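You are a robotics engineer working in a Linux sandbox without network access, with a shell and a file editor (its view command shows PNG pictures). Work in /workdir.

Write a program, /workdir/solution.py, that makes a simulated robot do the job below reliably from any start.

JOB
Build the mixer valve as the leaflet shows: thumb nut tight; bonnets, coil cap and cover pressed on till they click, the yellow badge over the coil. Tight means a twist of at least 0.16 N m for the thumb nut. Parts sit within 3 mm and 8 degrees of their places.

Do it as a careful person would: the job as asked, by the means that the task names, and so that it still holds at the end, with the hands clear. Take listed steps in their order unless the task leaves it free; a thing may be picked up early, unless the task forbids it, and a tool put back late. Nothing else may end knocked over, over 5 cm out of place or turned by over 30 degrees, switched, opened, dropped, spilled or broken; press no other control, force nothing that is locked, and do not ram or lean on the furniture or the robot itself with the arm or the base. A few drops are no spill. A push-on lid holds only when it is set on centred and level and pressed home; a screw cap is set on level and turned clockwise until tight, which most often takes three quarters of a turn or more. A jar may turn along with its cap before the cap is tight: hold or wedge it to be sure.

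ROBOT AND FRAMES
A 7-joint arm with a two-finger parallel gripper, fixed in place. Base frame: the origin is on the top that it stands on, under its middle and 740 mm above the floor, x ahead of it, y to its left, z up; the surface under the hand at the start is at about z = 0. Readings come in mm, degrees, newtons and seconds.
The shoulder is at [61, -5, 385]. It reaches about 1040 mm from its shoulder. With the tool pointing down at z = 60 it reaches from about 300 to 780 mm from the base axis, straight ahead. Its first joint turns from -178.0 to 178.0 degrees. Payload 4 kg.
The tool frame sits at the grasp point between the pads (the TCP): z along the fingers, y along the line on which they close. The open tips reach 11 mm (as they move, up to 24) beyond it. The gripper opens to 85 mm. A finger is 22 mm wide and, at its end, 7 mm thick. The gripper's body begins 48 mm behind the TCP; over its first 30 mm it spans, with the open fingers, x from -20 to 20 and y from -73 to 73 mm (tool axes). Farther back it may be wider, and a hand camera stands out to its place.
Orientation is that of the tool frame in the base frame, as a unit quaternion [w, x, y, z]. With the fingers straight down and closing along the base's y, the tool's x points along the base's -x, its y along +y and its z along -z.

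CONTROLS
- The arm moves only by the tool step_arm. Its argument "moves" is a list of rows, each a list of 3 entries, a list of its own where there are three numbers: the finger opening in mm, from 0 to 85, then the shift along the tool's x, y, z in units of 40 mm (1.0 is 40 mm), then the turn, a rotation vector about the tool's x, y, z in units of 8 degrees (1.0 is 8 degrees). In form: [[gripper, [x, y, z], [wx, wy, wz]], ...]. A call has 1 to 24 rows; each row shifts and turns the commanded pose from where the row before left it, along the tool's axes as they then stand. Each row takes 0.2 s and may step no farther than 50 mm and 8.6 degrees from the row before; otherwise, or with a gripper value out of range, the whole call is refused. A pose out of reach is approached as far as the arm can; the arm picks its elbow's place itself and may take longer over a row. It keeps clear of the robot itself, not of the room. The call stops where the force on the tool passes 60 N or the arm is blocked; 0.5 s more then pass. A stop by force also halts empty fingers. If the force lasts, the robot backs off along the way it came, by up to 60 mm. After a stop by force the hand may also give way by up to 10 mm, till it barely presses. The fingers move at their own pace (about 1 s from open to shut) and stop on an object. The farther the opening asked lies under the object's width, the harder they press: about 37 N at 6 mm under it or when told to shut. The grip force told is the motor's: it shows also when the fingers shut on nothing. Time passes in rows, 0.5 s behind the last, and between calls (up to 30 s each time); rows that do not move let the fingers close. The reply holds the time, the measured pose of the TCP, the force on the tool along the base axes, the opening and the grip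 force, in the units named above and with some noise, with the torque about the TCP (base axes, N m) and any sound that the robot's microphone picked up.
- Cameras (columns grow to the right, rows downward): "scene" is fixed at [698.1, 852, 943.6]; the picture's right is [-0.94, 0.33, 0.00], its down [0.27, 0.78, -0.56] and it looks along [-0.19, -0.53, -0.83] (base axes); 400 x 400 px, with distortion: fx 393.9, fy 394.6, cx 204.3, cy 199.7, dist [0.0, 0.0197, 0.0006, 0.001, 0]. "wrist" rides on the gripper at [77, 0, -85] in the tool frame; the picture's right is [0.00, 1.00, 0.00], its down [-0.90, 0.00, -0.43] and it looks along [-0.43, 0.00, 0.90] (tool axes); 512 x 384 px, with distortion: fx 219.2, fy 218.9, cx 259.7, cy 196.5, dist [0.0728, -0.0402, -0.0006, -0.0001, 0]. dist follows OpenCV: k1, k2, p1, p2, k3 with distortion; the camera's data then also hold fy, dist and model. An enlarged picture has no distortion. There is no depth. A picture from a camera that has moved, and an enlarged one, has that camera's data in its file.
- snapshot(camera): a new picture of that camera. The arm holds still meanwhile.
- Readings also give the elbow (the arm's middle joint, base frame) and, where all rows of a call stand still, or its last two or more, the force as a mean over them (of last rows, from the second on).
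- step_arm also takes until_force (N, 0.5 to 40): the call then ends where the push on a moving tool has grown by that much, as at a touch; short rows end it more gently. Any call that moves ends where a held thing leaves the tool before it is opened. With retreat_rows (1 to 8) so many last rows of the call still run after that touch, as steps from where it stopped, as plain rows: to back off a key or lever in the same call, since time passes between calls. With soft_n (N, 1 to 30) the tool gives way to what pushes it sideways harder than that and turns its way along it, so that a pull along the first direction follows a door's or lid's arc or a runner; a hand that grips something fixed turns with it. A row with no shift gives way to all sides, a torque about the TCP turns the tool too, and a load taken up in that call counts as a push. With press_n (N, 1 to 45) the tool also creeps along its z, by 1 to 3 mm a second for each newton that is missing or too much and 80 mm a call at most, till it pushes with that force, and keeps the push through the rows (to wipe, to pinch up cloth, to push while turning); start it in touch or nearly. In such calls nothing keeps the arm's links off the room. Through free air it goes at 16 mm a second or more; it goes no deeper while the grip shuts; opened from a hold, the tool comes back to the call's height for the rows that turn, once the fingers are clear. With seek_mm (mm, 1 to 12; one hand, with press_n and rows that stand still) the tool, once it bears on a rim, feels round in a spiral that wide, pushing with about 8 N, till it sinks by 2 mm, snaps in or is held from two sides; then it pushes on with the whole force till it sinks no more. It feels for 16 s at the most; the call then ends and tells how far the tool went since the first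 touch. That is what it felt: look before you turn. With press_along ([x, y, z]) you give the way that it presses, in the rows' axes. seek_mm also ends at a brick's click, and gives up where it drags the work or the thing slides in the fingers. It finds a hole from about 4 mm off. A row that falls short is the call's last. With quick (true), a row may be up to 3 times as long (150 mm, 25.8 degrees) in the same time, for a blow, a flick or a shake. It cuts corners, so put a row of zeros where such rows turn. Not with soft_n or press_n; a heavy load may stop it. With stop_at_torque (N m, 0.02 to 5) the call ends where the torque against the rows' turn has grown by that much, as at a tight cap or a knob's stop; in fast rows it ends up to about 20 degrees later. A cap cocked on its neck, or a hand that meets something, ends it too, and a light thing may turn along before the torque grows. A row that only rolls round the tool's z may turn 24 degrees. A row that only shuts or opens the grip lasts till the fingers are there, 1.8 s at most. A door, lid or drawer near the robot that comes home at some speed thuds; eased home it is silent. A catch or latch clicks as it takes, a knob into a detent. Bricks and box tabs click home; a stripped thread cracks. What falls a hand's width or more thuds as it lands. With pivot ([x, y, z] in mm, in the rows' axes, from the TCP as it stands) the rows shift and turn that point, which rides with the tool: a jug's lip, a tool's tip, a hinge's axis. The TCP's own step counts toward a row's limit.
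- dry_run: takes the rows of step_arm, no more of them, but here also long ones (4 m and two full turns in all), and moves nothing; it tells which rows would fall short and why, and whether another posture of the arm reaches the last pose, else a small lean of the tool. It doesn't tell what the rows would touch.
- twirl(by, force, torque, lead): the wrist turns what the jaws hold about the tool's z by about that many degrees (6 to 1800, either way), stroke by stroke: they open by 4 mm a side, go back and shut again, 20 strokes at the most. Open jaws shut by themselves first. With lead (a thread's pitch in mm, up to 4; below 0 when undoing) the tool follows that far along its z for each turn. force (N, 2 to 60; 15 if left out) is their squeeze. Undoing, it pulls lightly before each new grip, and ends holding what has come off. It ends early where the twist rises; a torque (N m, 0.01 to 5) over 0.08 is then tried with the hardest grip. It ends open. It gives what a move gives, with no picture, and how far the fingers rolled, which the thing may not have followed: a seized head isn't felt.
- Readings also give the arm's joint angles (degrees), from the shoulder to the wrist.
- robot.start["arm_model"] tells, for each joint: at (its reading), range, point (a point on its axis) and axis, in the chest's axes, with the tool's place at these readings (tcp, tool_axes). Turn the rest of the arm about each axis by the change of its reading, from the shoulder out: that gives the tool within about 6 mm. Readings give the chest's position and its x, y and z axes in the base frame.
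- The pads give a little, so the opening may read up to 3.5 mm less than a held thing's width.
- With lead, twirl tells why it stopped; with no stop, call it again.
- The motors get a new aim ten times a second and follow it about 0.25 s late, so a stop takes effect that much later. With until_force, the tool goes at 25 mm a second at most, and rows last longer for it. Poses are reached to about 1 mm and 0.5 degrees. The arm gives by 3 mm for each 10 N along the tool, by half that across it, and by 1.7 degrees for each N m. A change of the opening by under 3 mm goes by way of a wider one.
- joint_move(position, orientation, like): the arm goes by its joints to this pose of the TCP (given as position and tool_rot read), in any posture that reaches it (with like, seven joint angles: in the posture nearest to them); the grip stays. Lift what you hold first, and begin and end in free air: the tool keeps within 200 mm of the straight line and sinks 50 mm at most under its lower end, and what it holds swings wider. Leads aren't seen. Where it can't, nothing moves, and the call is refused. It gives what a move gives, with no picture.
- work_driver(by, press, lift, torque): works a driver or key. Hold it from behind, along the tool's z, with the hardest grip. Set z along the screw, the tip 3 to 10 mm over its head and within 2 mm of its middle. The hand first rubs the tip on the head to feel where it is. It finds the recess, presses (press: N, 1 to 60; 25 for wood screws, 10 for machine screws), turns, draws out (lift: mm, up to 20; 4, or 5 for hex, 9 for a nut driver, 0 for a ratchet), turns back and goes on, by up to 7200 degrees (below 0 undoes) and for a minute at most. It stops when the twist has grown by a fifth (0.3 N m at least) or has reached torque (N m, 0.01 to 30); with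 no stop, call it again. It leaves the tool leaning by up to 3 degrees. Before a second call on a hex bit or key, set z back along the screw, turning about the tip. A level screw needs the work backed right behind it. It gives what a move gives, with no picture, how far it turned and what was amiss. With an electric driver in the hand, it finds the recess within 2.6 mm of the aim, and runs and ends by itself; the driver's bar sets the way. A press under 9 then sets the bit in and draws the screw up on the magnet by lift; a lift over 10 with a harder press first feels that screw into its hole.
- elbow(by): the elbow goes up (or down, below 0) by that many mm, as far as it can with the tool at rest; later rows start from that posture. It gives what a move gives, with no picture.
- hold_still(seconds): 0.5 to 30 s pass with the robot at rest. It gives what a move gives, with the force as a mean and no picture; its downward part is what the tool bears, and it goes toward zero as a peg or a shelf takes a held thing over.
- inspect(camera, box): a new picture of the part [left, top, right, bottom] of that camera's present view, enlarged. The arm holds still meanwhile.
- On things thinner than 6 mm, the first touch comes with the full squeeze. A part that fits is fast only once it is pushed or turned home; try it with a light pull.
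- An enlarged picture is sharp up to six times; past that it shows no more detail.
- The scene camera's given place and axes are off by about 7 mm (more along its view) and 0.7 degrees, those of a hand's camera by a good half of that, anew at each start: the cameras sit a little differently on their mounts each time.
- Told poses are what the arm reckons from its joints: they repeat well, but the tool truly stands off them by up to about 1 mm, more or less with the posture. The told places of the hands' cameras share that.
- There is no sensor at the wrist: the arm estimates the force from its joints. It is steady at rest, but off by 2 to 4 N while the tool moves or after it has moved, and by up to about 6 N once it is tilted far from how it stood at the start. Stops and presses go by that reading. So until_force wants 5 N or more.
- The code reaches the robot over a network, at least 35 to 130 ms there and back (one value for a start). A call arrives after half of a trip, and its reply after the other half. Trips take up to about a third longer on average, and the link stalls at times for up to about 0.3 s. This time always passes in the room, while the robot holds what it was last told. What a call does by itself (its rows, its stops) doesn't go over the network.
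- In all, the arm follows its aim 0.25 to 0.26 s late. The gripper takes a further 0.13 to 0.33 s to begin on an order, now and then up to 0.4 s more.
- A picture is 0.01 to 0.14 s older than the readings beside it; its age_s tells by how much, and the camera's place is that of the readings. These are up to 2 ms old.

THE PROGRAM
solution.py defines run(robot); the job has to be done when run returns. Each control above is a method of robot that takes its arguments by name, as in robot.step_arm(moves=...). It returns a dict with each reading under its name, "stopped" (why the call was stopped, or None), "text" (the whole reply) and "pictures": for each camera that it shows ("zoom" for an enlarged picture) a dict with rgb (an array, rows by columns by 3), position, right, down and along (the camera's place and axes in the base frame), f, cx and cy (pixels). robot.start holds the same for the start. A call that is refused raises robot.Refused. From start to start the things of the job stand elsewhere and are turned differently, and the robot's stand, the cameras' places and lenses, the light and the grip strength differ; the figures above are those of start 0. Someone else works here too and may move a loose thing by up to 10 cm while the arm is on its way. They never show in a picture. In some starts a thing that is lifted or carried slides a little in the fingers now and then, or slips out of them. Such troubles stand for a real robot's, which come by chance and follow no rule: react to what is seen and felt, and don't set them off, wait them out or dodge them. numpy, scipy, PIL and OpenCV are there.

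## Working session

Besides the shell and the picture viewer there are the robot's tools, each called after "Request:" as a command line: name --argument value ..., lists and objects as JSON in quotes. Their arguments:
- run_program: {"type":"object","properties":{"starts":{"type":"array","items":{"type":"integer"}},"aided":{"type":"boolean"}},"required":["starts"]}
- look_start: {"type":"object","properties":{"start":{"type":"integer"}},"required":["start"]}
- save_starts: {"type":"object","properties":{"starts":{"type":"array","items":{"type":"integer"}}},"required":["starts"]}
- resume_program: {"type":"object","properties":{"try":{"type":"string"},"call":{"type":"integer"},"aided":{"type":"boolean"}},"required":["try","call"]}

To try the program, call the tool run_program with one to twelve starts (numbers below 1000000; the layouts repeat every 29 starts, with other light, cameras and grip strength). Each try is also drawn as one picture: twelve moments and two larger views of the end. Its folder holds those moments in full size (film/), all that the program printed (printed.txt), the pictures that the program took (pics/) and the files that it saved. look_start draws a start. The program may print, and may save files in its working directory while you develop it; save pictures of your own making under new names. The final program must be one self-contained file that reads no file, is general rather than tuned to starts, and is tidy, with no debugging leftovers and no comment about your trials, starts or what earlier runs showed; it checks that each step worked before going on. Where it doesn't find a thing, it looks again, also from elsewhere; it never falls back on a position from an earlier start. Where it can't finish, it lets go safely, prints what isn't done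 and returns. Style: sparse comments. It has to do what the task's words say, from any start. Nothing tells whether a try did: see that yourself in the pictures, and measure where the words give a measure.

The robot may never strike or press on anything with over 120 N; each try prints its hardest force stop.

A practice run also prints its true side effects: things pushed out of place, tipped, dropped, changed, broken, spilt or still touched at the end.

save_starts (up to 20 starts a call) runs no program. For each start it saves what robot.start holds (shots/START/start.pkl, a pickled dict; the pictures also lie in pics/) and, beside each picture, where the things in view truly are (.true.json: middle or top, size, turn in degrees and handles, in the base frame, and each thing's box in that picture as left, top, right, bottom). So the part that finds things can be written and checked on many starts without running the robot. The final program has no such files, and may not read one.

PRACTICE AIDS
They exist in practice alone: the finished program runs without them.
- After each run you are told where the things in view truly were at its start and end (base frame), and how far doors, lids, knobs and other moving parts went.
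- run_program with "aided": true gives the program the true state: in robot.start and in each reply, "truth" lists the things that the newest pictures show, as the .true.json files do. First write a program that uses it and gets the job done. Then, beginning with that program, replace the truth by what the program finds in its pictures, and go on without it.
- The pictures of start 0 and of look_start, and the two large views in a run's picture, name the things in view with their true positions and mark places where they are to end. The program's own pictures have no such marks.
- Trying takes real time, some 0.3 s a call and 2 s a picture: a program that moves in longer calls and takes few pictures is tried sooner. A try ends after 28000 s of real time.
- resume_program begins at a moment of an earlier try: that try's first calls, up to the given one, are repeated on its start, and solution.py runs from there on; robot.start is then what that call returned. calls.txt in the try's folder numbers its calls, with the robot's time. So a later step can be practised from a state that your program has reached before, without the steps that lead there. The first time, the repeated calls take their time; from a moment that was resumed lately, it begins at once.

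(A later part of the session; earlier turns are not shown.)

View /workdir/pics/m.png

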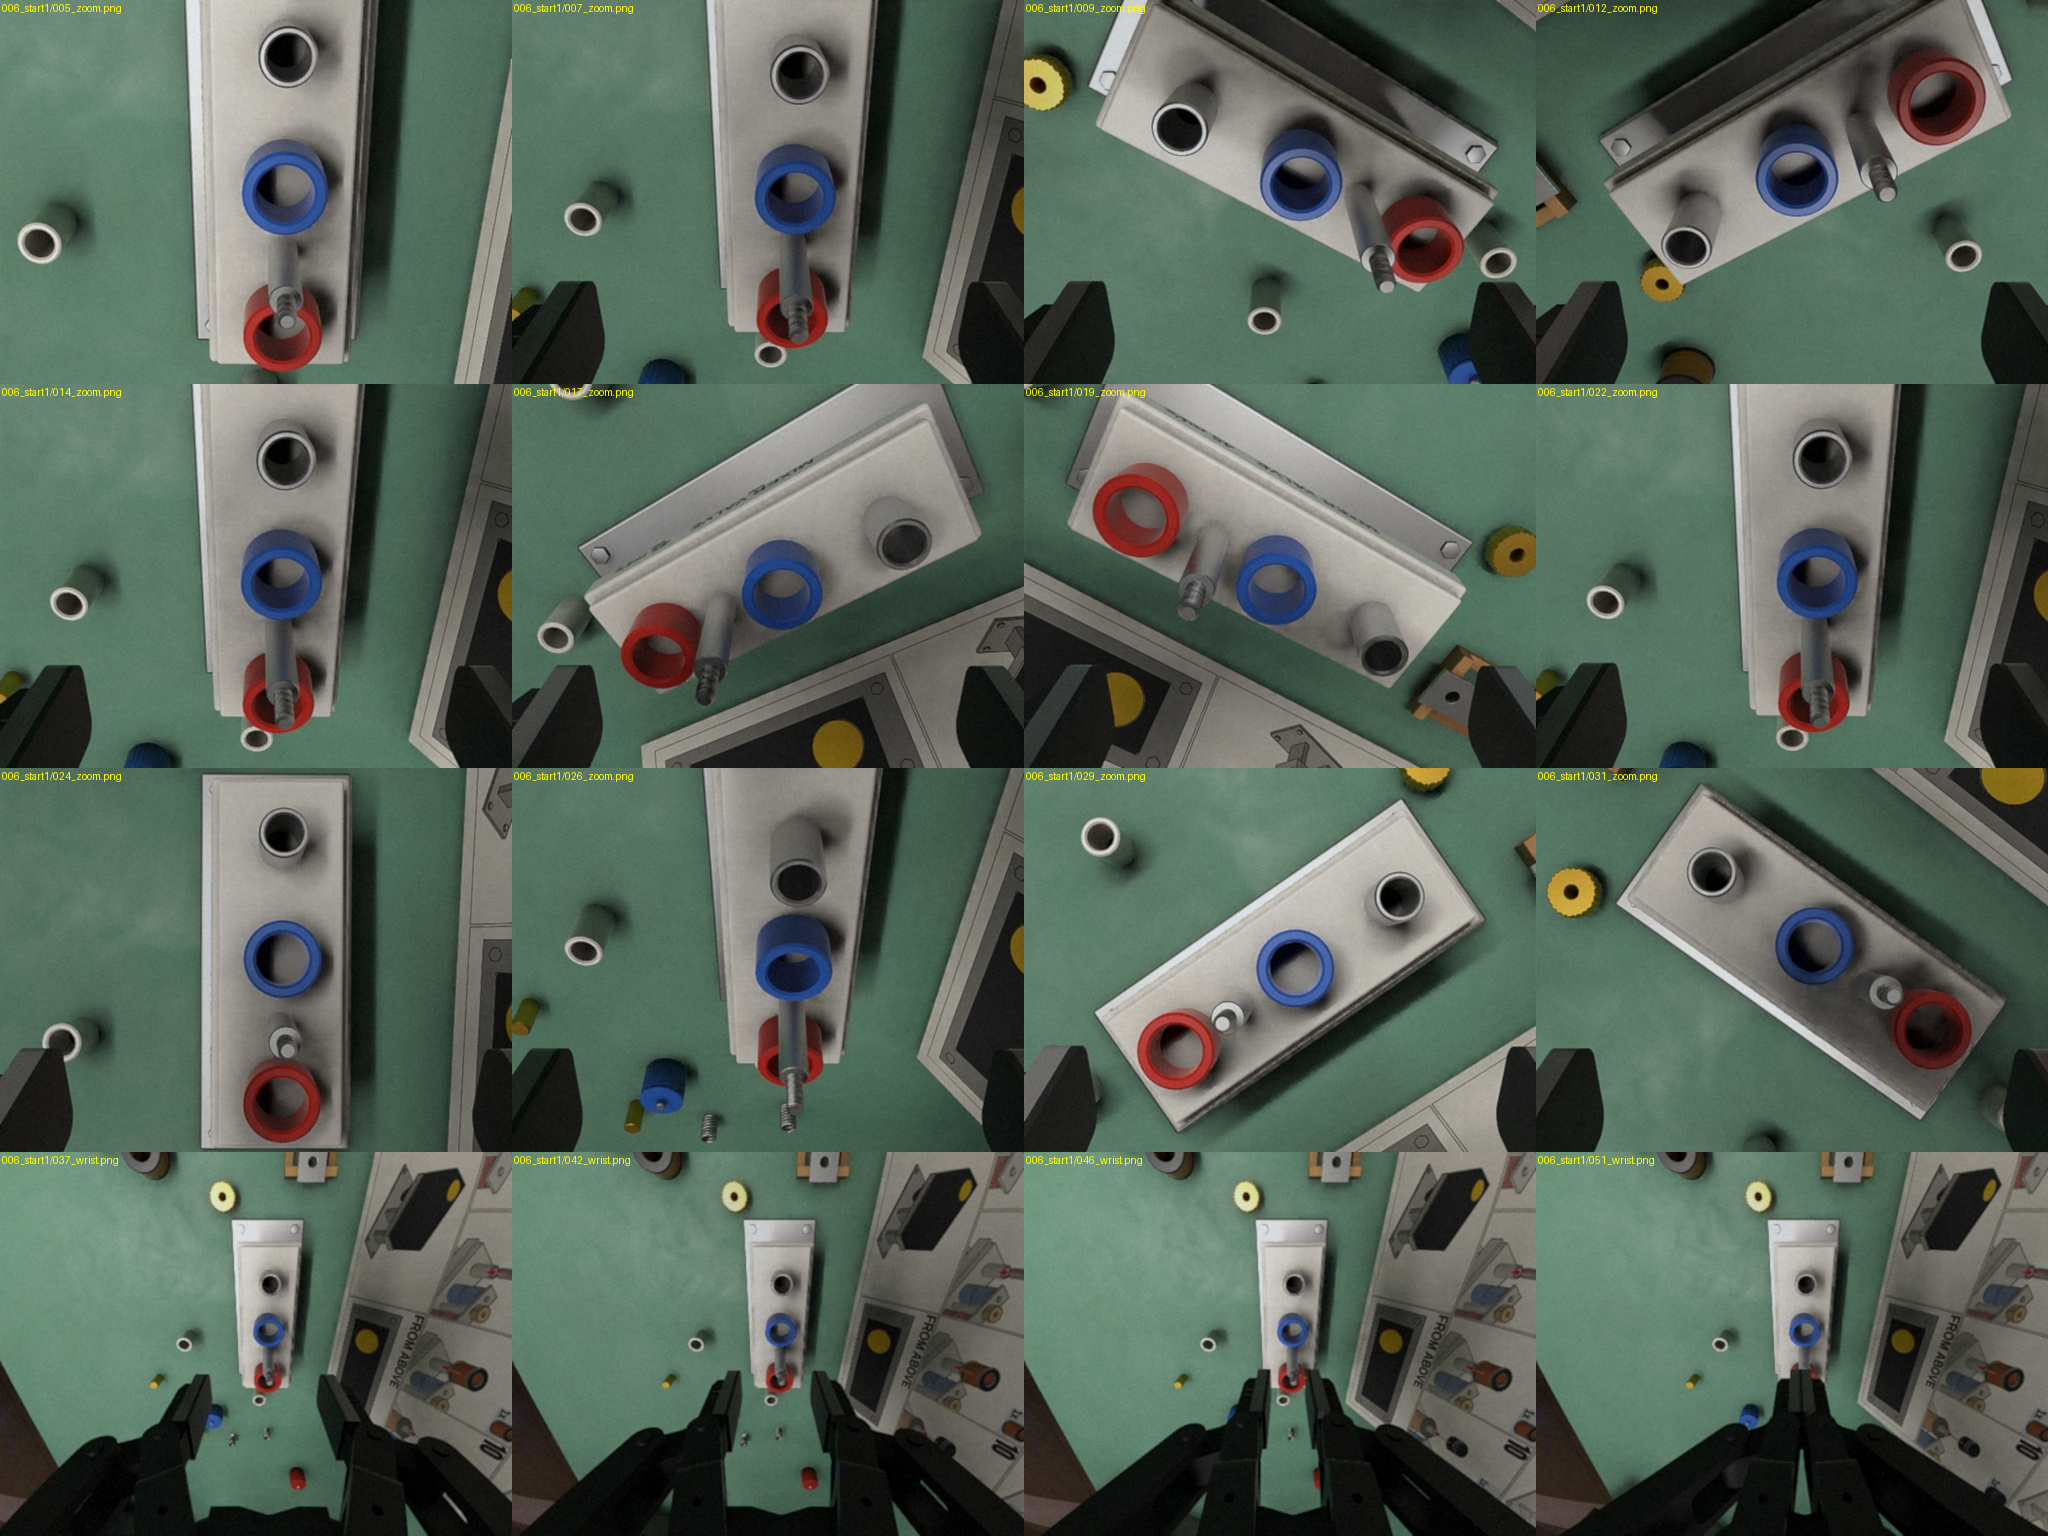

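```bash
cd /workdir && cat > dev/fit0.py <<'EOF'
import sys; sys.path.insert(0,'dev')
from base import *
from scipy.optimize import least_squares
from scipy.ndimage import map_coordinates
class View:
    def __init__(s,pic):
        s.rgb=pic['rgb']; s.img=cv2.GaussianBlur(pic['rgb'].astype(np.float32),(0,0),1.0)
        A=np.array([pic['right'],pic['down'],pic['along']]).T; u,_,v=np.linalg.svd(A); s.A0=u@v; s.c0=np.array(pic['position'],float)
        s.f,s.cx,s.cy=pic['f'],pic['cx'],pic['cy']
    def pose(s,m):
        return s.c0+s.A0@m[:3], s.A0@Rot.from_rotvec(np.radians(m[3:6])).as_matrix()
    def px(s,P,m):
        c,A=s.pose(m); d=(P-c)@A
        return d[...,:2]/d[...,2:]*s.f+[s.cx,s.cy]
def circle(c,r,a):
    return np.stack([c[0]+r*np.cos(a),c[1]+r*np.sin(a),c[2]+0*a],-1)
def search(v,uv,nrm,w):
    t=np.arange(-w-1,w+1.01,.5)
    S=uv[:,None]+t[None,:,None]*nrm[:,None]
    pr=np.stack([map_coordinates(v.img[...,k],[S[...,1],S[...,0]],order=1,mode='nearest') for k in range(3)],-1)
    g=np.linalg.norm(pr[:,2:]-pr[:,:-2],axis=-1); t=t[1:-1]
    k=np.clip(np.argmax(g*np.exp(-.5*(t/w)**2),1),1,len(t)-2); i=np.arange(len(k))
    a,b,c=g[i,k-1],g[i,k],g[i,k+1]
    off=t[k]+.5*np.clip(.5*(a-c)/np.minimum(a-2*b+c,-1e-6),-1,1)
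    ok=(uv[:,0]>3)&(uv[:,0]<508)&(uv[:,1]>3)&(uv[:,1]<380)&(b>=a)&(b>=c)
    return uv+off[:,None]*nrm, np.minimum(b/8,1)*ok
def fit(views,model,x0,free,ws=(10,6,4,3,2,2)):
    x=dict(x0)
    def pts(x,v):
        m=np.array([x['m%d'%i] for i in range(6)])
        return [v.px(P,m) for P in model(x,v.pose(m)[0])]
    for w in ws:
        T=[]
        for v in views:
            cs=pts(x,v); uv=np.vstack(cs); tg=np.vstack([np.gradient(c,axis=0) for c in cs]); n=tg[:,::-1]*[1,-1]; n/=np.linalg.norm(n,axis=1)[:,None]+1e-9
            q,wt=search(v,uv,n,w); T.append((q,n,wt))
        def res(z):
            y=dict(x); y.update(zip(free,z))
            return np.concatenate([((np.vstack(pts(y,v))-q)*n).sum(1)*wt for v,(q,n,wt) in zip(views,T)])
        s=least_squares(res,[x[k] for k in free],loss='cauchy',f_scale=max(.5,w/4),max_nfev=10)
        x.update(zip(free,s.x))
    return x,np.median(abs(s.fun)),pts
def draw(views,x,pts,out,cols=4,S=1):
    ims=[]
    for v in views:
        im=cv2.resize(v.rgb[...,::-1],None,fx=S,fy=S)
        for c in pts(x,v):
            for p in c: cv2.circle(im,tuple(int(round(k)) for k in (p+.5)*S-.5),0,(0,255,0),-1)
        ims.append(im)
    while len(ims)%cols: ims.append(0*im)
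    cv2.imwrite(out,np.vstack([np.hstack(ims[i:i+cols]) for i in range(0,len(ims),cols)]))
def cyl(c,r,z0,z1,cam,n=24):
    d=cam[:2]-c[:2]; a=np.arctan2(d[1],d[0]); h=np.arccos(min(1,r/np.linalg.norm(d)))
    return [circle([*c[:2],z1],r,a+np.linspace(h,2*np.pi-h,n)), circle([*c[:2],z0],r,a+np.linspace(-h,h,n)*.95)]
def line(a,b,n=20): return np.linspace(a,b,n)
if __name__=='__main__':
    log=pickle.load(open('runs/006_start1/log.pkl','rb'))
    views=[View(r['pictures']['zoom']) for r in log[:12]]
    # first guess by hand-picked ring centres
    def tri(obs):
        def res(z):
            return np.concatenate([views[i].px(z[3*k:3*k+3],z[-6:])-uv for k,o in enumerate(obs) for i,uv in o]+[z[-6:]*.2])
        s=least_squares(res,[575,208,85]*len(obs)+[0]*6); print(np.round(s.x,1),np.std(s.fun)); return s.x
    z=tri([[(0,(285,192)),(2,(277,182)),(3,(261,179)),(5,(271,208)),(6,(252,203)),(8,(283,191)),(9,(282,203)),(10,(271,200))],
         [(2,(402,247)),(3,(405,99)),(5,(147,270)),(6,(113,131)),(8,(282,335)),(10,(153,282))],
         [(0,(288,57)),(2,(156,128)),(3,(150,246)),(5,(392,160)),(6,(361,270)),(8,(284,64)),(9,(287,114)),(10,(375,128))],
         [(0,(287,321)),(2,(362,286)),(3,(351,193)),(5,(192,312)),(6,(162,227)),(8,(288,281)),(9,(283,340)),(10,(198,255))],
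         [(2,(350,252)),(3,(343,162)),(5,(200,277)),(6,(172,198)),(8,(285,274)),(10,(203,249))]])
    b,r,t=z[:3],z[3:6],z[6:9]; print(np.linalg.norm(b-r),np.linalg.norm((t-b)[:2]),np.degrees(np.arctan2(*(t-r)[1::-1])))
    x=dict(x=b[0],y=b[1],yaw=np.degrees(np.arctan2(*(t-r)[1::-1])),z=b[2],zb=b[2]-14,ro=14,ri=10,ur=-52,ut=44,zt=t[2],to=8.5,ti=6.5,u0=-72,u1=65,hw=22,**{'m%d'%i:z[-6+i] for i in range(6)})
    def model(x,cam):
        u=np.array([np.cos(np.radians(x['yaw'])),np.sin(np.radians(x['yaw'])),0]); o=np.array([x['x'],x['y'],0]); A=np.linspace(0,6.28,40)
        out=[]
        for k in (0,x['ur']):
            c=o+k*u; out+=cyl(c,x['ro'],x['zb'],x['z'],cam); out.append(circle([*c[:2],x['z']],x['ri'],A))
        c=o+x['ut']*u
        out+=[circle([*c[:2],x['zt']],x['to'],A),circle([*c[:2],x['zt']],x['ti'],A)]
        return out
    free=[k for k in x if k not in('u0','u1','hw')]
    x,e,pts=fit(views,model,x,free,(5,4,3,3,2,2)); print({k:round(float(v),2) for k,v in x.items()},e)
    for v in views:
        y,e,_=fit([v],model,x,['x','y'],(2,2)); print(np.round([y['x']-x['x'],y['y']-x['y'],e],2))
    draw([views[i] for i in (2,5,8,9)],x,pts,'pics/m.png',2,2)
    pickle.dump(x,open('dev/x1.pkl','wb'))
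EOF
python3 dev/fit0.py
```

```text
[ 5.789e+02  2.027e+02  9.250e+01  5.404e+02  1.638e+02  9.110e+01
  6.108e+02  2.347e+02  1.018e+02  5.595e+02  1.835e+02  1.352e+02
  5.593e+02  1.829e+02  1.159e+02 -2.300e+00  2.700e+00  1.200e+00
 -0.000e+00 -2.000e-01 -2.000e-01] 0.8756766642719023
54.754021954931154 45.14835342983282 45.24108251490618
{'x': 578.91, 'y': 202.64, 'yaw': 45.1, 'z': 93.36, 'zb': 75.33, 'ro': 14.47, 'ri': 9.93, 'ur': -54.06, 'ut': 45.05, 'zt': 102.66, 'to': 7.12, 'ti': 7.12, 'u0': -72.0, 'u1': 65.0, 'hw': 22.0, 'm0': -2.42, 'm1': 2.39, 'm2': 1.64, 'm3': -0.06, 'm4': -0.11, 'm5': -0.26} 0.08013089463985223
[-0.   -0.    0.07]
[0.12 0.03 0.05]
[0.06 0.03 0.07]
[-0.02 -0.06  0.07]
[-0.08 -0.11  0.09]
[ 0.03 -0.17  0.12]
[0.02 0.41 0.06]
[-0.18  0.19  0.05]
[0.14 0.12 0.06]
[ 0.02 -0.01  0.04]
[-0.07 -0.02  0.04]
[-0.12 -0.02  0.05]
```

View /workdir/pics/m.png

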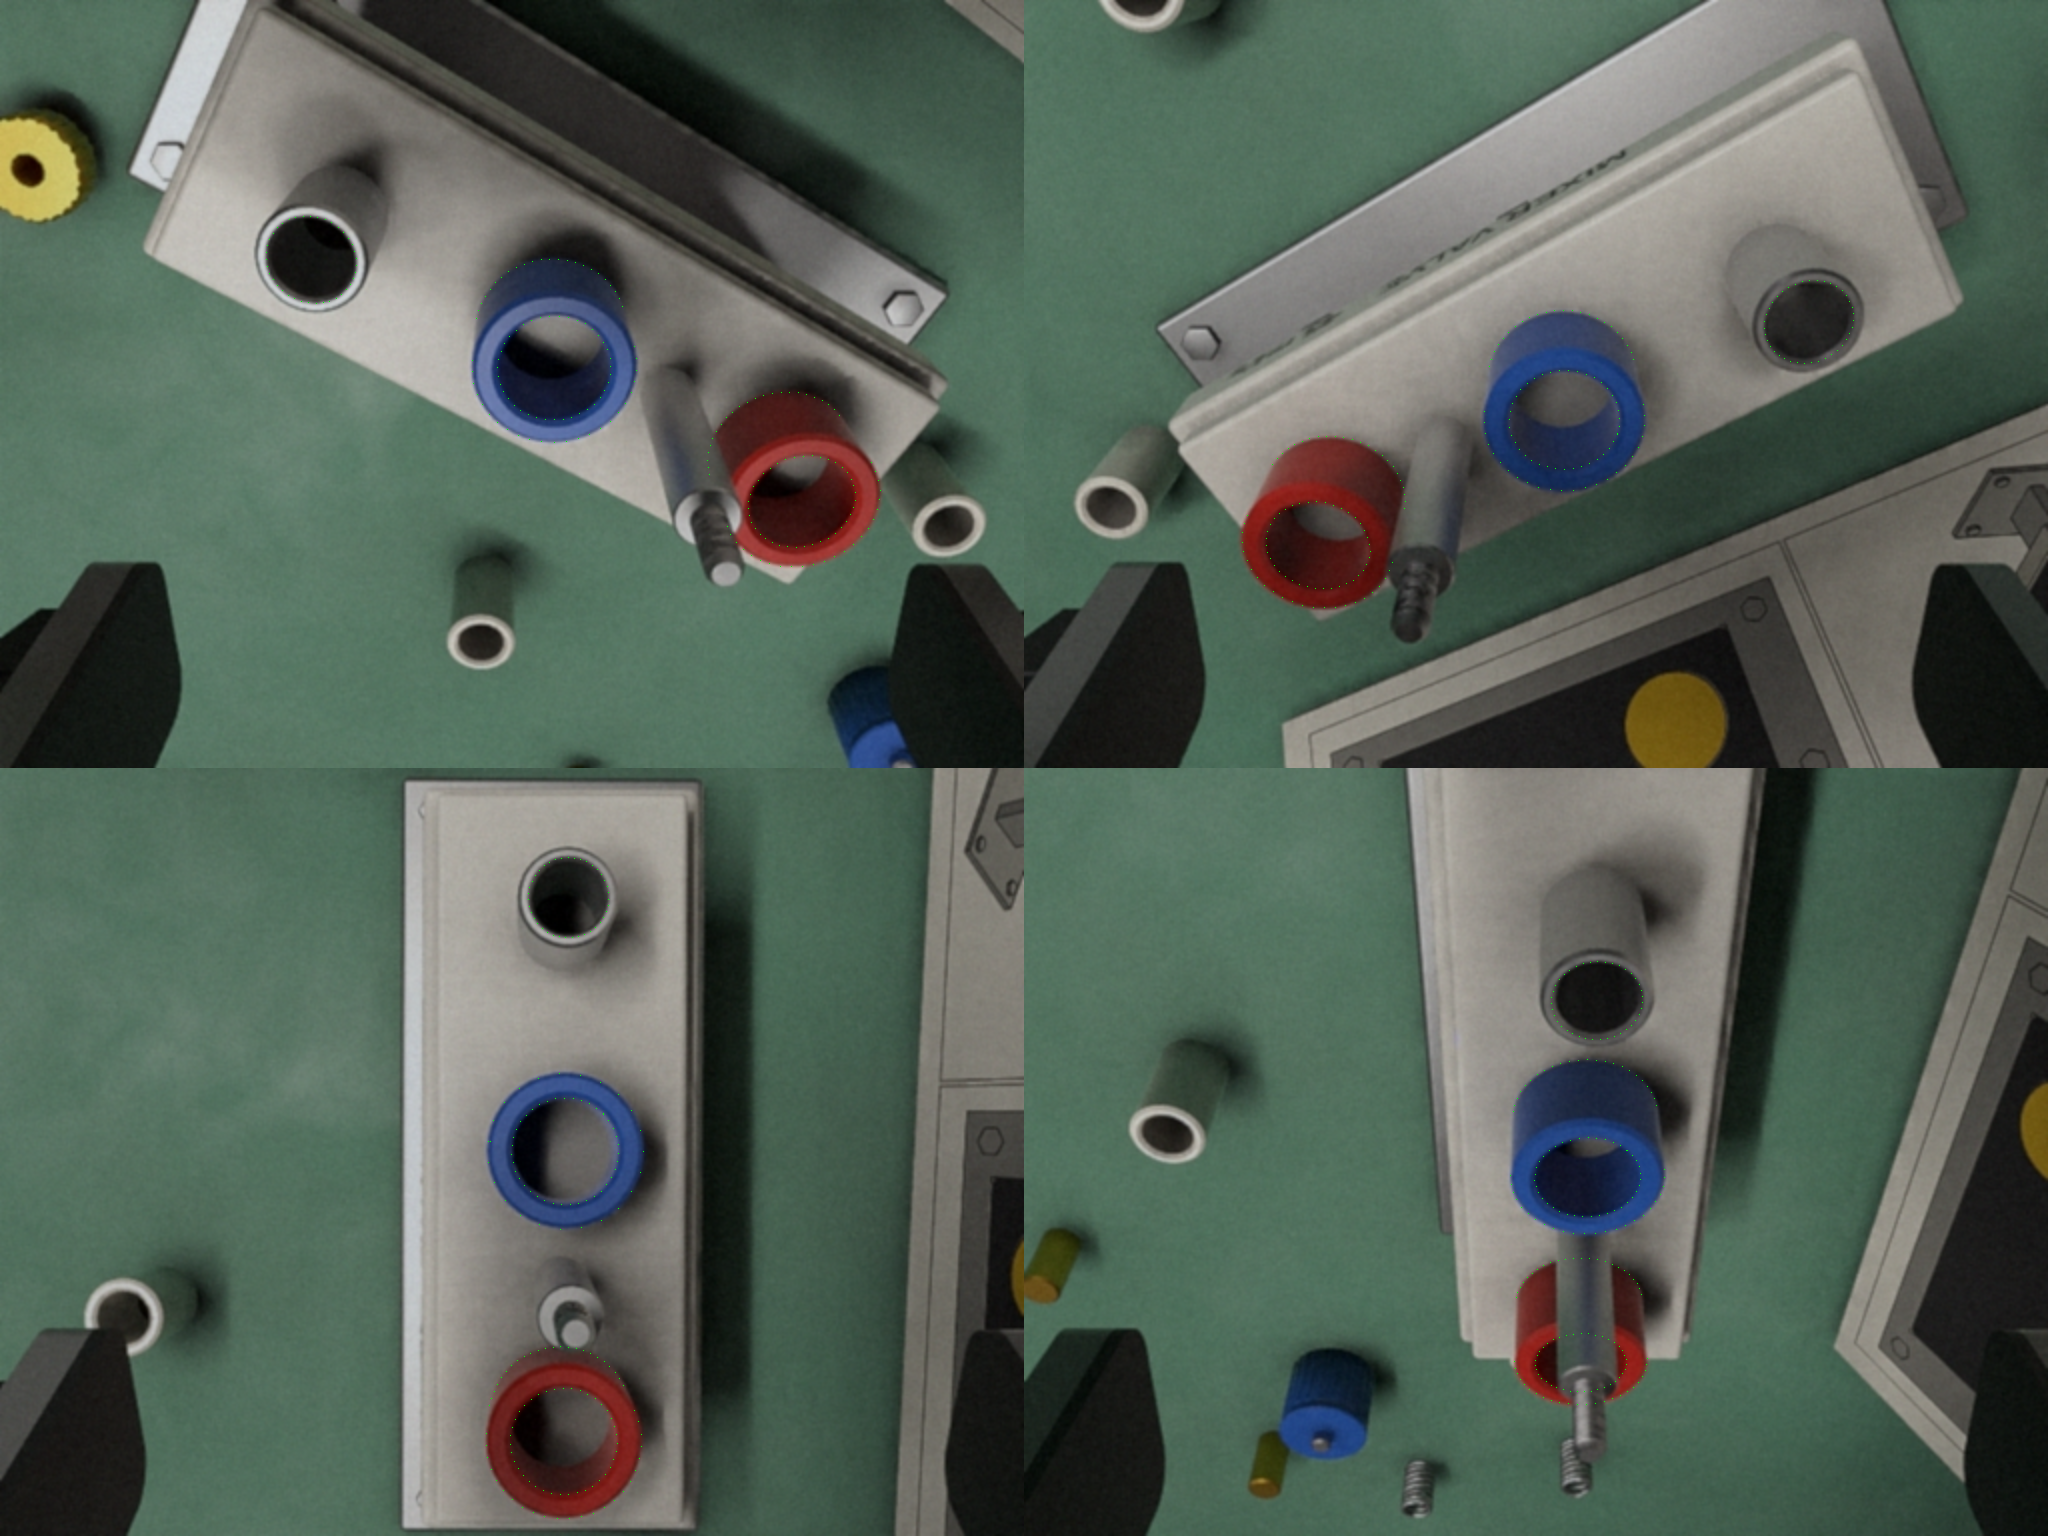

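```bash
cd /workdir && cat > dev/lib.py <<'EOF'
import numpy as np, cv2, pickle, time
from scipy.ndimage import map_coordinates
from scipy.optimize import least_squares
from scipy.spatial.transform import Rotation as Rot
np.set_printoptions(suppress=True, precision=2, linewidth=200)
Z = np.array([0, 0, 1.0])
def unit(deg):
    return np.array([np.cos(np.radians(deg)), np.sin(np.radians(deg)), 0.0])
def rot_of(q):
    return Rot.from_quat([q[1], q[2], q[3], q[0]]).as_matrix()
def down(yaw, lean=0.0):
    """lean > 0: fingers point toward the camera's side"""
    return np.array([unit(yaw), unit(yaw - 90), -Z]).T @ Rot.from_euler('y', lean, degrees=True).as_matrix()
def tip(w):
    return 11 + np.sqrt(57.15**2 - (w / 2 - 5)**2) - 43.1
class Arm:
    def __init__(s, robot):
        s.r = robot; s.g = 85; s.take(robot.start)
    def take(s, r):
        s.last = r; s.p = np.array(r['position'], float); s.R = rot_of(r['tool_rot']); return r
    def rows(s, p, R, step=45, turn=8):
        p = np.array(p, float)
        rv = Rot.from_matrix(s.R.T @ R).as_rotvec()
        n = int(max(1, np.ceil(np.linalg.norm(p - s.p) / step), np.ceil(np.degrees(np.linalg.norm(rv)) / turn)))
        out = []; Rk = s.R; d = (p - s.p) / n
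        for k in range(n):
            out.append([float(s.g), (Rk.T @ d / 40).tolist(), (np.degrees(rv) / n / 8).tolist()])
            Rk = Rk @ Rot.from_rotvec(rv / n).as_matrix()
        return out
    def still(s, n=1):
        return [[float(s.g), [0, 0, 0], [0, 0, 0]]] * n
    def go(s, p, R=None, step=45, rest=1, **kw):
        rows = s.rows(p, s.R if R is None else R, step) + s.still(rest)
        for i in range(0, len(rows), 24):
            s.take(s.r.step_arm(moves=rows[i:i + 24], **kw))
            if s.last['stopped']: print('  STOP', s.last['stopped']); break
        return s.last
    def settle(s, p, R, tol=.15):
        es=[]
        for k in range(5):
            s.go(p, R); e = np.linalg.norm(s.p - p); es.append(round(e,2))
            if e < tol: break
        print('  settle', es)
    def grip(s, g):
        s.g = g; return s.take(s.r.step_arm(moves=s.still(2)))
    def say(s, t):
        r = s.last
        extra = [l for l in r['text'].split('\n') if l.split(':')[0] not in ('time','position','tool_rot','contact_force','wrist_torque','width','gripper_force','joint angles','elbow',"joints allow a turn about the tool's z of",'chest position','chest axes','mean force')]
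        print(t, 't', r['time'], s.p, 'F', r['contact_force'], 'w', r['width'], r['gripper_force'], extra)
CAM = np.array([77, 0, -85.]); CAX = np.array([[0, 1, 0], [-.9021, 0, -.4315], [-.4315, 0, .9021]]).T
LOG = []
def zoom(a, P, half_mm, tag=''):
    d = (np.array(P) - (a.p + a.R @ CAM)) @ (a.R @ CAX)
    u, v = d[:2] / d[2] * 219.2 + [259.7, 196.5]; h = np.clip(half_mm / d[2] * 219.2, 32, 190)
    u = np.clip(u, h * 4 / 3 + 1, 511 - h * 4 / 3); v = np.clip(v, h + 1, 383 - h)
    r = a.r.inspect(camera='wrist', box=[int(u - h * 4 / 3), int(v - h), int(u + h * 4 / 3), int(v + h)])
    LOG.append(dict(tag=tag, pic=r['pictures']['zoom'], p=a.p, R=a.R, w=a.last['width'], truth=r.get('truth')))
    return View(r['pictures']['zoom'])
EOF
python3 - <<'EOF'
s=open('/workdir/dev/fit0.py').read()
s=s[s.index('class View'):s.index("if __name__")]
open('/workdir/dev/lib.py','a').write(s)
EOF
cat > dev/e2.py <<'EOF'
M = dict(m0=-2.42, m1=2.39, m2=1.64, m3=-.06, m4=-.11, m5=-.26)
SH = {'ceramic sleeve': (9.5, 31), 'flow piston': (6, 22), 'piston spring': (6, 19), 'red bonnet': (14.5, 26), 'blue bonnet': (14.5, 26),
      'thumb nut': (13, 15), 'solenoid plunger': (6, 38), 'copper coil': (18, 27), 'coil cap': (12.5, 15)}
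B = np.array([578.91, 202.64, 0]); YAW = 45.1; U = unit(YAW)
def part_model(x, cam):
    return [circle([x['x'], x['y'], x['h']], x['r'], np.linspace(0, 6.28, 60))]
def run(robot):
    try: main(robot)
    finally: pickle.dump(LOG, open('log.pkl', 'wb'))
def main(robot):
    a = Arm(robot)
    T = {}
    for t in robot.start['truth']: T.setdefault(t['name'], []).append(np.array(t['centre']) * [1, 1, 0])
    RB = down(YAW)
    def pick(name, depth, P=None):
        P = T[name].pop(0) if P is None else P; r, h = SH[name]
        az = np.degrees(np.arctan2(P[1], P[0] - 60)); R = down(az)
        a.g = 2 * r + 24
        a.go([*a.p[:2], 215]); a.go(P - 77 * unit(az) + 215 * Z, R); a.go(P - 77 * unit(az) + 130 * Z, R)
        v1 = zoom(a, P + h * Z, 30, name + ' top')
        a.go(P + (h + 50) * Z, R); v2 = zoom(a, P + h / 2 * Z, 28, name + ' hover')
        x, e, _ = fit([v1], part_model, dict(M, x=P[0], y=P[1], h=h, r=r), ['x', 'y', 'r'], (10, 6, 4, 3))
        x2, e2, _ = fit([v1, v2], part_model, x, ['x', 'y', 'r', 'h'], (10, 6, 4, 3))
        print(name, P, np.array([x[k] for k in 'xyrh']), round(e,2), np.array([x2[k] for k in 'xyrh']), round(e2,2))
        P = np.array([x['x'], x['y'], 0]); g = h - depth + tip(2 * r)
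        a.go(P + g * Z, R, step=20); a.settle(P + g * Z, R)
        a.grip(0); a.say('  gripped'); zoom(a, P + h / 2 * Z, 22, name + ' gripped')
        a.go(P + (g + 155) * Z, R); a.say('  lifted')
        return a.p[2] * 0 + g
    def put(name, g, u, ztop, zend, force=6):
        P = B + u * U
        a.go(P + (g + 155) * Z, RB); a.go(P + (g + ztop + 12) * Z, RB, step=30); a.settle(P + (g + ztop + 3) * Z, RB)
        zoom(a, P + (ztop + 8) * Z, 28, name + ' over')
        a.go(P + (g + zend) * Z, RB, step=2.5, until_force=force, rest=0); a.say('  down'); print('  bottom z', a.p[2] - g, 'off', a.p - P)
        zoom(a, P + (ztop + 8) * Z, 28, name + ' in')
    def release(name, u):
        a.grip(2 * SH[name][0] + 14); a.say('  released'); a.go(a.p + 45 * Z, step=20); zoom(a, B + u * U + 105 * Z, 30, name + ' done')
    a.go([500, 170, 300], down(110)); a.go([480, 170, 215], RB)
    for name, depth, ztop, zend in (('ceramic sleeve', 10, 94, 74), ('flow piston', 8, 107, 94), ('piston spring', 8, 107, 97)):
        for u in (0, -54):
            g = pick(name, depth); put(name, g, u, ztop, zend); release(name, u)
    for name, u in (('blue bonnet', 0), ('red bonnet', -54)):
        g = pick(name, 15); put(name, g, u, 117, 90, 8)
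        for k in range(8):
            a.go(a.p - 2 * Z, rest=2); a.say('  push'); print('  bottom z', a.p[2] - g)
            if abs(a.last['contact_force'][2]) > 35 or 'click' in a.last['text']: break
        release(name, u)
EOF
cat dev/lib.py dev/e2.py > solution.py
```

```text
(no output)
```

Request:
run_program --starts '[1]' --aided true

```text
start 1: the program ran to its end; ended at 268 s after 242 calls; force stops 0; side effects: none; picture: runs/007_start1/film.png
truly, at the start (base frame, mm): ceramic sleeve middle [475.0, 247.0, 16.0], turned -108.0 degrees; flow piston middle [389.0, 238.0, 11.0], turned -140.0 degrees; piston spring middle [376.0, 79.0, 10.0], turned -157.0 degrees; ceramic sleeve middle [480.0, 118.0, 16.0], turned -119.0 degrees; flow piston middle [351.0, 129.0, 11.0], turned -139.0 degrees; piston spring middle [428.0, 48.0, 10.0], turned -111.0 degrees; keeper strip middle [726.0, 293.0, 16.0], turned -136.0 degrees; solenoid plunger middle [576.0, 433.0, 19.0], turned -154.0 degrees; copper coil middle [601.0, 390.0, 14.0], turned -113.0 degrees; blue bonnet middle [398.0, 138.0, 16.0], turned -149.0 degrees; red bonnet middle [395.0, -68.0, 16.0], turned -124.0 degrees; thumb nut middle [626.0, 317.0, 8.0], turned -135.0 degrees; coil cap middle [641.0, 525.0, 8.0], turned -104.0 degrees; valve cover middle [808.0, 407.0, 41.0], turned -137.0 degrees; leaflet middle [753.0, 103.0, 133.0], turned -137.0 degrees
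truly, at the end (base frame, mm): keeper strip middle [726.0, 293.0, 16.0], turned -136.0 degrees; solenoid plunger middle [576.0, 433.0, 19.0], turned -154.0 degrees; copper coil middle [601.0, 390.0, 14.0], turned -113.0 degrees; blue bonnet middle [578.0, 203.0, 110.0], turned -125.0 degrees; red bonnet middle [540.0, 165.0, 110.0], turned -67.0 degrees; thumb nut middle [626.0, 317.0, 8.0], turned -135.0 degrees; coil cap middle [641.0, 525.0, 8.0], turned -104.0 degrees; valve cover middle [808.0, 407.0, 41.0], turned -137.0 degrees; leaflet middle [753.0, 103.0, 133.0], turned -137.0 degrees; keeper rest middle [726.0, 293.0, 7.0], turned -136.0 degrees
201.9 134.8] F [-0.5, 0.2, 2.3] w 28.3 43.9 []
  bottom z 99.5451199983533
  push t 215.7 [578.8 202.6 132.2] F [-0.4, 1.7, 1.7] w 28.3 43.7 []
  bottom z 96.94511999835328
  push t 217.0 [578.9 202.8 131.3] F [-0.5, 1.1, 2.5] w 28.3 43.5 []
  bottom z 96.0451199983533
  push t 218.2 [579.1 202.7 130.9] F [-2.2, 1.5, 5.8] w 28.3 43.4 []
  bottom z 95.6451199983533
  push t 219.4 [579.2 202.8 130.8] F [-3.2, 0.9, 9.3] w 28.3 43.8 []
  bottom z 95.5451199983533
  push t 220.7 [579.3 203.  130.7] F [-4.0, 0.6, 12.5] w 28.3 43.7 []
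  bottom z 95.44511999835328
  push t 221.9 [578.7 203.3 129.9] F [-7.2, 0.2, 15.1] w 28.3 44.5 ['heard: snap']
  bottom z 94.6451199983533
  released t 223.8 [578.7 203.3 129.8] F [-0.1, -0.3, 2.1] w 43.6 0.0 []
red bonnet [395. -68.   0.] [395.8  -67.68  14.21  26.  ] 0.23 [395.66 -67.97  14.18  25.96] 0.21
  settle [np.float64(0.56), np.float64(0.48), np.float64(0.39), np.float64(0.41), np.float64(0.51)]
  gripped t 240.8 [395.8 -67.6  35.7] F [1.4, -0.4, 1.3] w 28.9 43.7 []
  lifted t 242.6 [397.1 -67.7 190.4] F [1.4, 1.0, 0.1] w 28.9 43.7 []
  settle [np.float64(0.45), np.float64(0.69), np.float64(0.81), np.float64(0.49), np.float64(0.52)]
  STOP stopped in row 13: the force on the tool changed by as much as was asked; the commanded pose now lies on the row's line, as far along as the tool got
  down t 254.7 [540.7 165.  131.3] F [0.3, -0.3, 2.6] w 28.9 43.7 ["stopped in row 13: the force on the tool changed by as much as was asked; the commanded pose now lies on the row's line, as far along as the tool got"]
  bottom z 96.0451199983533 off [ -0.09   0.61 131.3 ]
  push t 256.1 [540.9 165.2 131.2] F [-0.5, -1.0, 5.8] w 28.9 43.9 []
  bottom z 95.94511999835328
  push t 257.3 [541.  165.2 131.1] F [-1.5, -0.6, 9.2] w 28.9 43.4 []
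  bottom z 95.84511999835328
  push t 258.6 [540.3 165.3 130. ] F [-3.1, -0.5, 11.5] w 28.9 43.7 ['heard: snap']
  bottom z 94.74511999835329
  push t 259.8 [540.4 165.3 130. ] F [-5.5, -2.1, 16.0] w 28.9 44.0 []
  bottom z 94.74511999835329
  push t 261.1 [540.4 165.3 130. ] F [-6.0, -1.2, 19.3] w 28.9 44.0 []
  bottom z 94.74511999835329
  push t 262.3 [540.4 165.3 130. ] F [-7.1, -1.7, 22.8] w 28.9 43.6 []
  bottom z 94.74511999835329
  push t 263.5 [540.4 165.3 129.8] F [-8.3, -2.1, 26.9] w 28.9 43.8 []
  bottom z 94.5451199983533
  push t 264.8 [540.7 165.6 127.9] F [-7.4, -2.6, 26.7] w 28.9 43.9 []
  bottom z 92.6451199983533
  released t 266.6 [540.7 165.6 127.9] F [0.0, -1.0, 2.1] w 43.6 0.0 []
```

```bash
cd /workdir; cat runs/007_start1/printed.txt
```

```text
ceramic sleeve [475. 247.   0.] [476.45 247.44   9.43  31.  ] 0.04 [476.48 247.41   9.44  30.42] 0.13
  settle [np.float64(0.9), np.float64(1.06), np.float64(0.43), np.float64(0.72), np.float64(0.31)]
  gripped t 19.3 [476.4 247.3  46.2] F [1.5, 0.0, 1.6] w 18.5 44.4 []
  lifted t 21.0 [476.1 248.5 201.7] F [0.7, 0.0, 0.3] w 18.5 43.7 []
  settle [np.float64(0.76), np.float64(0.56), np.float64(0.73), np.float64(0.95), np.float64(1.31)]
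  STOP stopped in row 4: the force on the tool changed by as much as was asked; the commanded pose now lies on the row's line, as far along as the tool got
  down t 30.7 [579.7 202.9 139.2] F [0.1, 0.9, 1.9] w 18.5 43.8 ["stopped in row 4: the force on the tool changed by as much as was asked; the commanded pose now lies on the row's line, as far along as the tool got"]
  bottom z 93.32744081577516 off [  0.79   0.26 139.2 ]
  released t 32.5 [579.5 202.9 139.1] F [0.6, 0.7, 1.2] w 33.1 0.0 []
ceramic sleeve [480. 118.   0.] [481.42 117.83   9.43  31.  ] 0.06 [481.44 117.76   9.42  31.02] 0.24
  settle [np.float64(0.34), np.float64(0.34), np.float64(0.34), np.float64(1.32), np.float64(0.49)]
  gripped t 48.1 [481.9 117.9  46.1] F [-0.4, -0.5, 1.4] w 17.9 43.5 []
  lifted t 49.9 [482.2 117.7 201.2] F [0.1, 1.0, 1.4] w 17.9 43.6 []
  settle [np.float64(1.0), np.float64(0.53), np.float64(0.73), np.float64(0.53), np.float64(0.39)]
  down t 60.8 [540.5 165.1 120.6] F [-0.3, 4.4, 3.1] w 17.9 44.0 []
  bottom z 74.72744081577517 off [ -0.29   0.71 120.6 ]
  released t 62.6 [540.4 164.2 120. ] F [0.1, 0.9, 1.1] w 33.1 0.0 []
flow piston [389. 238.   0.] [389.79 238.6    5.25  22.  ] 0.04 [389.8  238.57   5.23  22.44] 0.12
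  settle [np.float64(0.89), np.float64(0.9), np.float64(0.77), np.float64(0.74), np.float64(1.03)]
  gripped t 78.7 [390.8 238.7  38.9] F [-0.5, 0.8, 1.5] w 12.0 43.7 []
  lifted t 80.5 [388.7 238.  194.4] F [-0.4, 1.3, 1.0] w 12.0 43.5 []
  settle [np.float64(0.48), np.float64(0.47), np.float64(0.29), np.float64(0.52), np.float64(0.31)]
  down t 90.8 [579.3 202.9 132.8] F [1.0, 1.7, 2.9] w 12.0 43.8 []
  bottom z 93.75874957615997 off [  0.39   0.26 132.8 ]
  released t 92.6 [579.4 202.8 132.9] F [1.0, 1.5, 2.8] w 26.4 0.1 []
flow piston [351. 129.   0.] [352.29 129.29   5.26  22.  ] 0.03 [352.44 128.9    5.23  22.39] 0.08
  settle [np.float64(0.33), np.float64(0.96), np.float64(0.46), np.float64(0.22), np.float64(0.28)]
  gripped t 109.2 [352.1 129.1  39. ] F [-0.4, 0.7, 0.2] w 12.0 43.5 []
  lifted t 111.0 [352.7 130.4 194.3] F [0.0, 1.1, 1.9] w 12.0 43.7 []
  settle [np.float64(0.6), np.float64(0.91), np.float64(0.91), np.float64(1.11), np.float64(0.84)]
  down t 121.5 [540.7 163.9 132.4] F [0.2, -0.3, 1.6] w 12.0 43.4 []
  bottom z 93.35874957615997 off [ -0.09  -0.49 132.4 ]
  released t 123.1 [540.9 164.  132.5] F [-0.1, 0.1, 1.9] w 26.4 0.0 []
piston spring [376.  79.   0.] [377.1   79.28   5.03  19.  ] 0.33 [377.24  78.99   5.05  18.99] 0.35
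  settle [np.float64(0.84), np.float64(1.07), np.float64(0.66), np.float64(1.04), np.float64(0.74)]
  gripped t 139.1 [376.7  79.1  36.6] F [0.5, -0.3, 2.8] w 12.0 44.1 []
  lifted t 140.9 [378.2  79.4 190.6] F [1.5, 0.3, 3.0] w 12.0 43.8 []
  settle [np.float64(0.52), np.float64(0.61), np.float64(0.73), np.float64(0.47), np.float64(0.35)]
  down t 151.3 [578.8 202.6 132.6] F [-0.6, 0.6, 4.8] w 11.6 43.7 []
  bottom z 96.55874957615995 off [ -0.11  -0.04 132.6 ]
  released t 153.3 [578.8 202.5 132.6] F [-0.4, 0.5, 3.7] w 25.6 0.1 []
piston spring [428.  48.   0.] [429.04  47.96   5.01  19.  ] 0.25 [429.2   47.6    5.07  18.86] 0.29
  settle [np.float64(0.51), np.float64(0.91), np.float64(1.07), np.float64(0.56), np.float64(0.5)]
  gripped t 169.3 [428.7  48.3  36.1] F [-0.5, -0.7, 2.7] w 12.0 43.8 []
  lifted t 171.1 [429.5  47.4 190.5] F [-0.6, 0.9, 1.5] w 12.0 43.7 []
  settle [np.float64(0.59), np.float64(0.73), np.float64(0.66), np.float64(0.58), np.float64(0.6)]
  down t 181.3 [540.8 163.9 132.4] F [0.1, 0.0, 1.7] w 12.0 43.9 []
  bottom z 96.35874957615997 off [  0.01  -0.49 132.4 ]
  released t 183.1 [540.9 163.9 132.7] F [0.1, 0.0, 1.5] w 25.6 0.0 []
blue bonnet [398. 138.   0.] [398.9  137.9   13.94  26.  ] 0.07 [398.89 137.85  13.86  27.42] 0.34
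  settle [np.float64(0.28), np.float64(0.32), np.float64(0.88), np.float64(0.95), np.float64(0.42)]
  gripped t 199.1 [398.5 137.8  35.4] F [0.9, 0.6, 1.6] w 28.3 43.5 []
  lifted t 200.9 [399.3 137.7 190.4] F [0.9, 0.6, 1.4] w 28.3 44.3 []
  settle [np.float64(1.19), np.float64(0.84), np.float64(0.42), np.float64(0.4), np.float64(1.02)]
  STOP stopped in row 10: the force on the tool changed by as much as was asked; the commanded pose now lies on the row's line, as far along as the tool got
  down t 211.9 [579.7 202.4 139. ] F [0.0, 0.6, 2.6] w 28.3 43.8 ["stopped in row 10: the force on the tool changed by as much as was asked; the commanded pose now lies on the row's line, as far along as the tool got"]
  bottom z 103.74511999835329 off [  0.79  -0.24 139.  ]
  push t 213.3 [578.7 201.8 136.5] F [0.1, 0.8, 2.3] w 28.3 44.0 []
  bottom z 101.24511999835329
  push t 214.5 [578.9 201.9 134.8] F [-0.5, 0.2, 2.3] w 28.3 43.9 []
  bottom z 99.5451199983533
  push t 215.7 [578.8 202.6 132.2] F [-0.4, 1.7, 1.7] w 28.3 43.7 []
  bottom z 96.94511999835328
  push t 217.0 [578.9 202.8 131.3] F [-0.5, 1.1, 2.5] w 28.3 43.5 []
  bottom z 96.0451199983533
  push t 218.2 [579.1 202.7 130.9] F [-2.2, 1.5, 5.8] w 28.3 43.4 []
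  bottom z 95.6451199983533
  push t 219.4 [579.2 202.8 130.8] F [-3.2, 0.9, 9.3] w 28.3 43.8 []
  bottom z 95.5451199983533
  push t 220.7 [579.3 203.  130.7] F [-4.0, 0.6, 12.5] w 28.3 43.7 []
  bottom z 95.44511999835328
  push t 221.9 [578.7 203.3 129.9] F [-7.2, 0.2, 15.1] w 28.3 44.5 ['heard: snap']
  bottom z 94.6451199983533
  released t 223.8 [578.7 203.3 129.8] F [-0.1, -0.3, 2.1] w 43.6 0.0 []
red bonnet [395. -68.   0.] [395.8  -67.68  14.21  26.  ] 0.23 [395.66 -67.97  14.18  25.96] 0.21
  settle [np.float64(0.56), np.float64(0.48), np.float64(0.39), np.float64(0.41), np.float64(0.51)]
  gripped t 240.8 [395.8 -67.6  35.7] F [1.4, -0.4, 1.3] w 28.9 43.7 []
  lifted t 242.6 [397.1 -67.7 190.4] F [1.4, 1.0, 0.1] w 28.9 43.7 []
  settle [np.float64(0.45), np.float64(0.69), np.float64(0.81), np.float64(0.49), np.float64(0.52)]
  STOP stopped in row 13: the force on the tool changed by as much as was asked; the commanded pose now lies on the row's line, as far along as the tool got
  down t 254.7 [540.7 165.  131.3] F [0.3, -0.3, 2.6] w 28.9 43.7 ["stopped in row 13: the force on the tool changed by as much as was asked; the commanded pose now lies on the row's line, as far along as the tool got"]
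  bottom z 96.0451199983533 off [ -0.09   0.61 131.3 ]
  push t 256.1 [540.9 165.2 131.2] F [-0.5, -1.0, 5.8] w 28.9 43.9 []
  bottom z 95.94511999835328
  push t 257.3 [541.  165.2 131.1] F [-1.5, -0.6, 9.2] w 28.9 43.4 []
  bottom z 95.84511999835328
  push t 258.6 [540.3 165.3 130. ] F [-3.1, -0.5, 11.5] w 28.9 43.7 ['heard: snap']
  bottom z 94.74511999835329
  push t 259.8 [540.4 165.3 130. ] F [-5.5, -2.1, 16.0] w 28.9 44.0 []
  bottom z 94.74511999835329
  push t 261.1 [540.4 165.3 130. ] F [-6.0, -1.2, 19.3] w 28.9 44.0 []
  bottom z 94.74511999835329
  push t 262.3 [540.4 165.3 130. ] F [-7.1, -1.7, 22.8] w 28.9 43.6 []
  bottom z 94.74511999835329
  push t 263.5 [540.4 165.3 129.8] F [-8.3, -2.1, 26.9] w 28.9 43.8 []
  bottom z 94.5451199983533
  push t 264.8 [540.7 165.6 127.9] F [-7.4, -2.6, 26.7] w 28.9 43.9 []
  bottom z 92.6451199983533
  released t 266.6 [540.7 165.6 127.9] F [0.0, -1.0, 2.1] w 43.6 0.0 []
```

```bash
cd /workdir; cat > dev/show.py <<'EOF'
import sys,pickle,cv2,numpy as np,re
def sheet(items,out='/workdir/pics/m.png',cols=6,S=.6,gain=1.5):
    ims=[]
    for tag,im in items:
        im=cv2.resize(np.clip(im[...,::-1]*gain,0,255).astype(np.uint8),(int(512*S),int(384*S)),interpolation=cv2.INTER_AREA)
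        cv2.putText(im,tag,(2,11),0,.4,(0,255,255),1); ims.append(im)
    while len(ims)%cols: ims.append(0*ims[0])
    cv2.imwrite(out,np.vstack([np.hstack(ims[i:i+cols]) for i in range(0,len(ims),cols)]))
if __name__=='__main__':
    import glob
    L=pickle.load(open(glob.glob('/workdir/runs/%s*/log.pkl'%sys.argv[1])[0],'rb'))
    sel=sys.argv[2] if len(sys.argv)>2 else '.'
    if re.match(r'^[\d,\-]+$',sel):
        idx=[]
        for p in sel.split(','):
            q=p.split('-'); idx+=range(int(q[0]),min(len(L),int(q[-1])+1))
    else: idx=[i for i,l in enumerate(L) if re.search(sel,l['tag'])]
    sheet([('%d %s'%(i,L[i]['tag']),L[i]['pic']['rgb']) for i in idx],cols=int(sys.argv[3]) if len(sys.argv)>3 else 6,S=float(sys.argv[4]) if len(sys.argv)>4 else .6)
EOF
python3 dev/show.py 007 0-17,24-29,36-47
```

```text
(no output)
```

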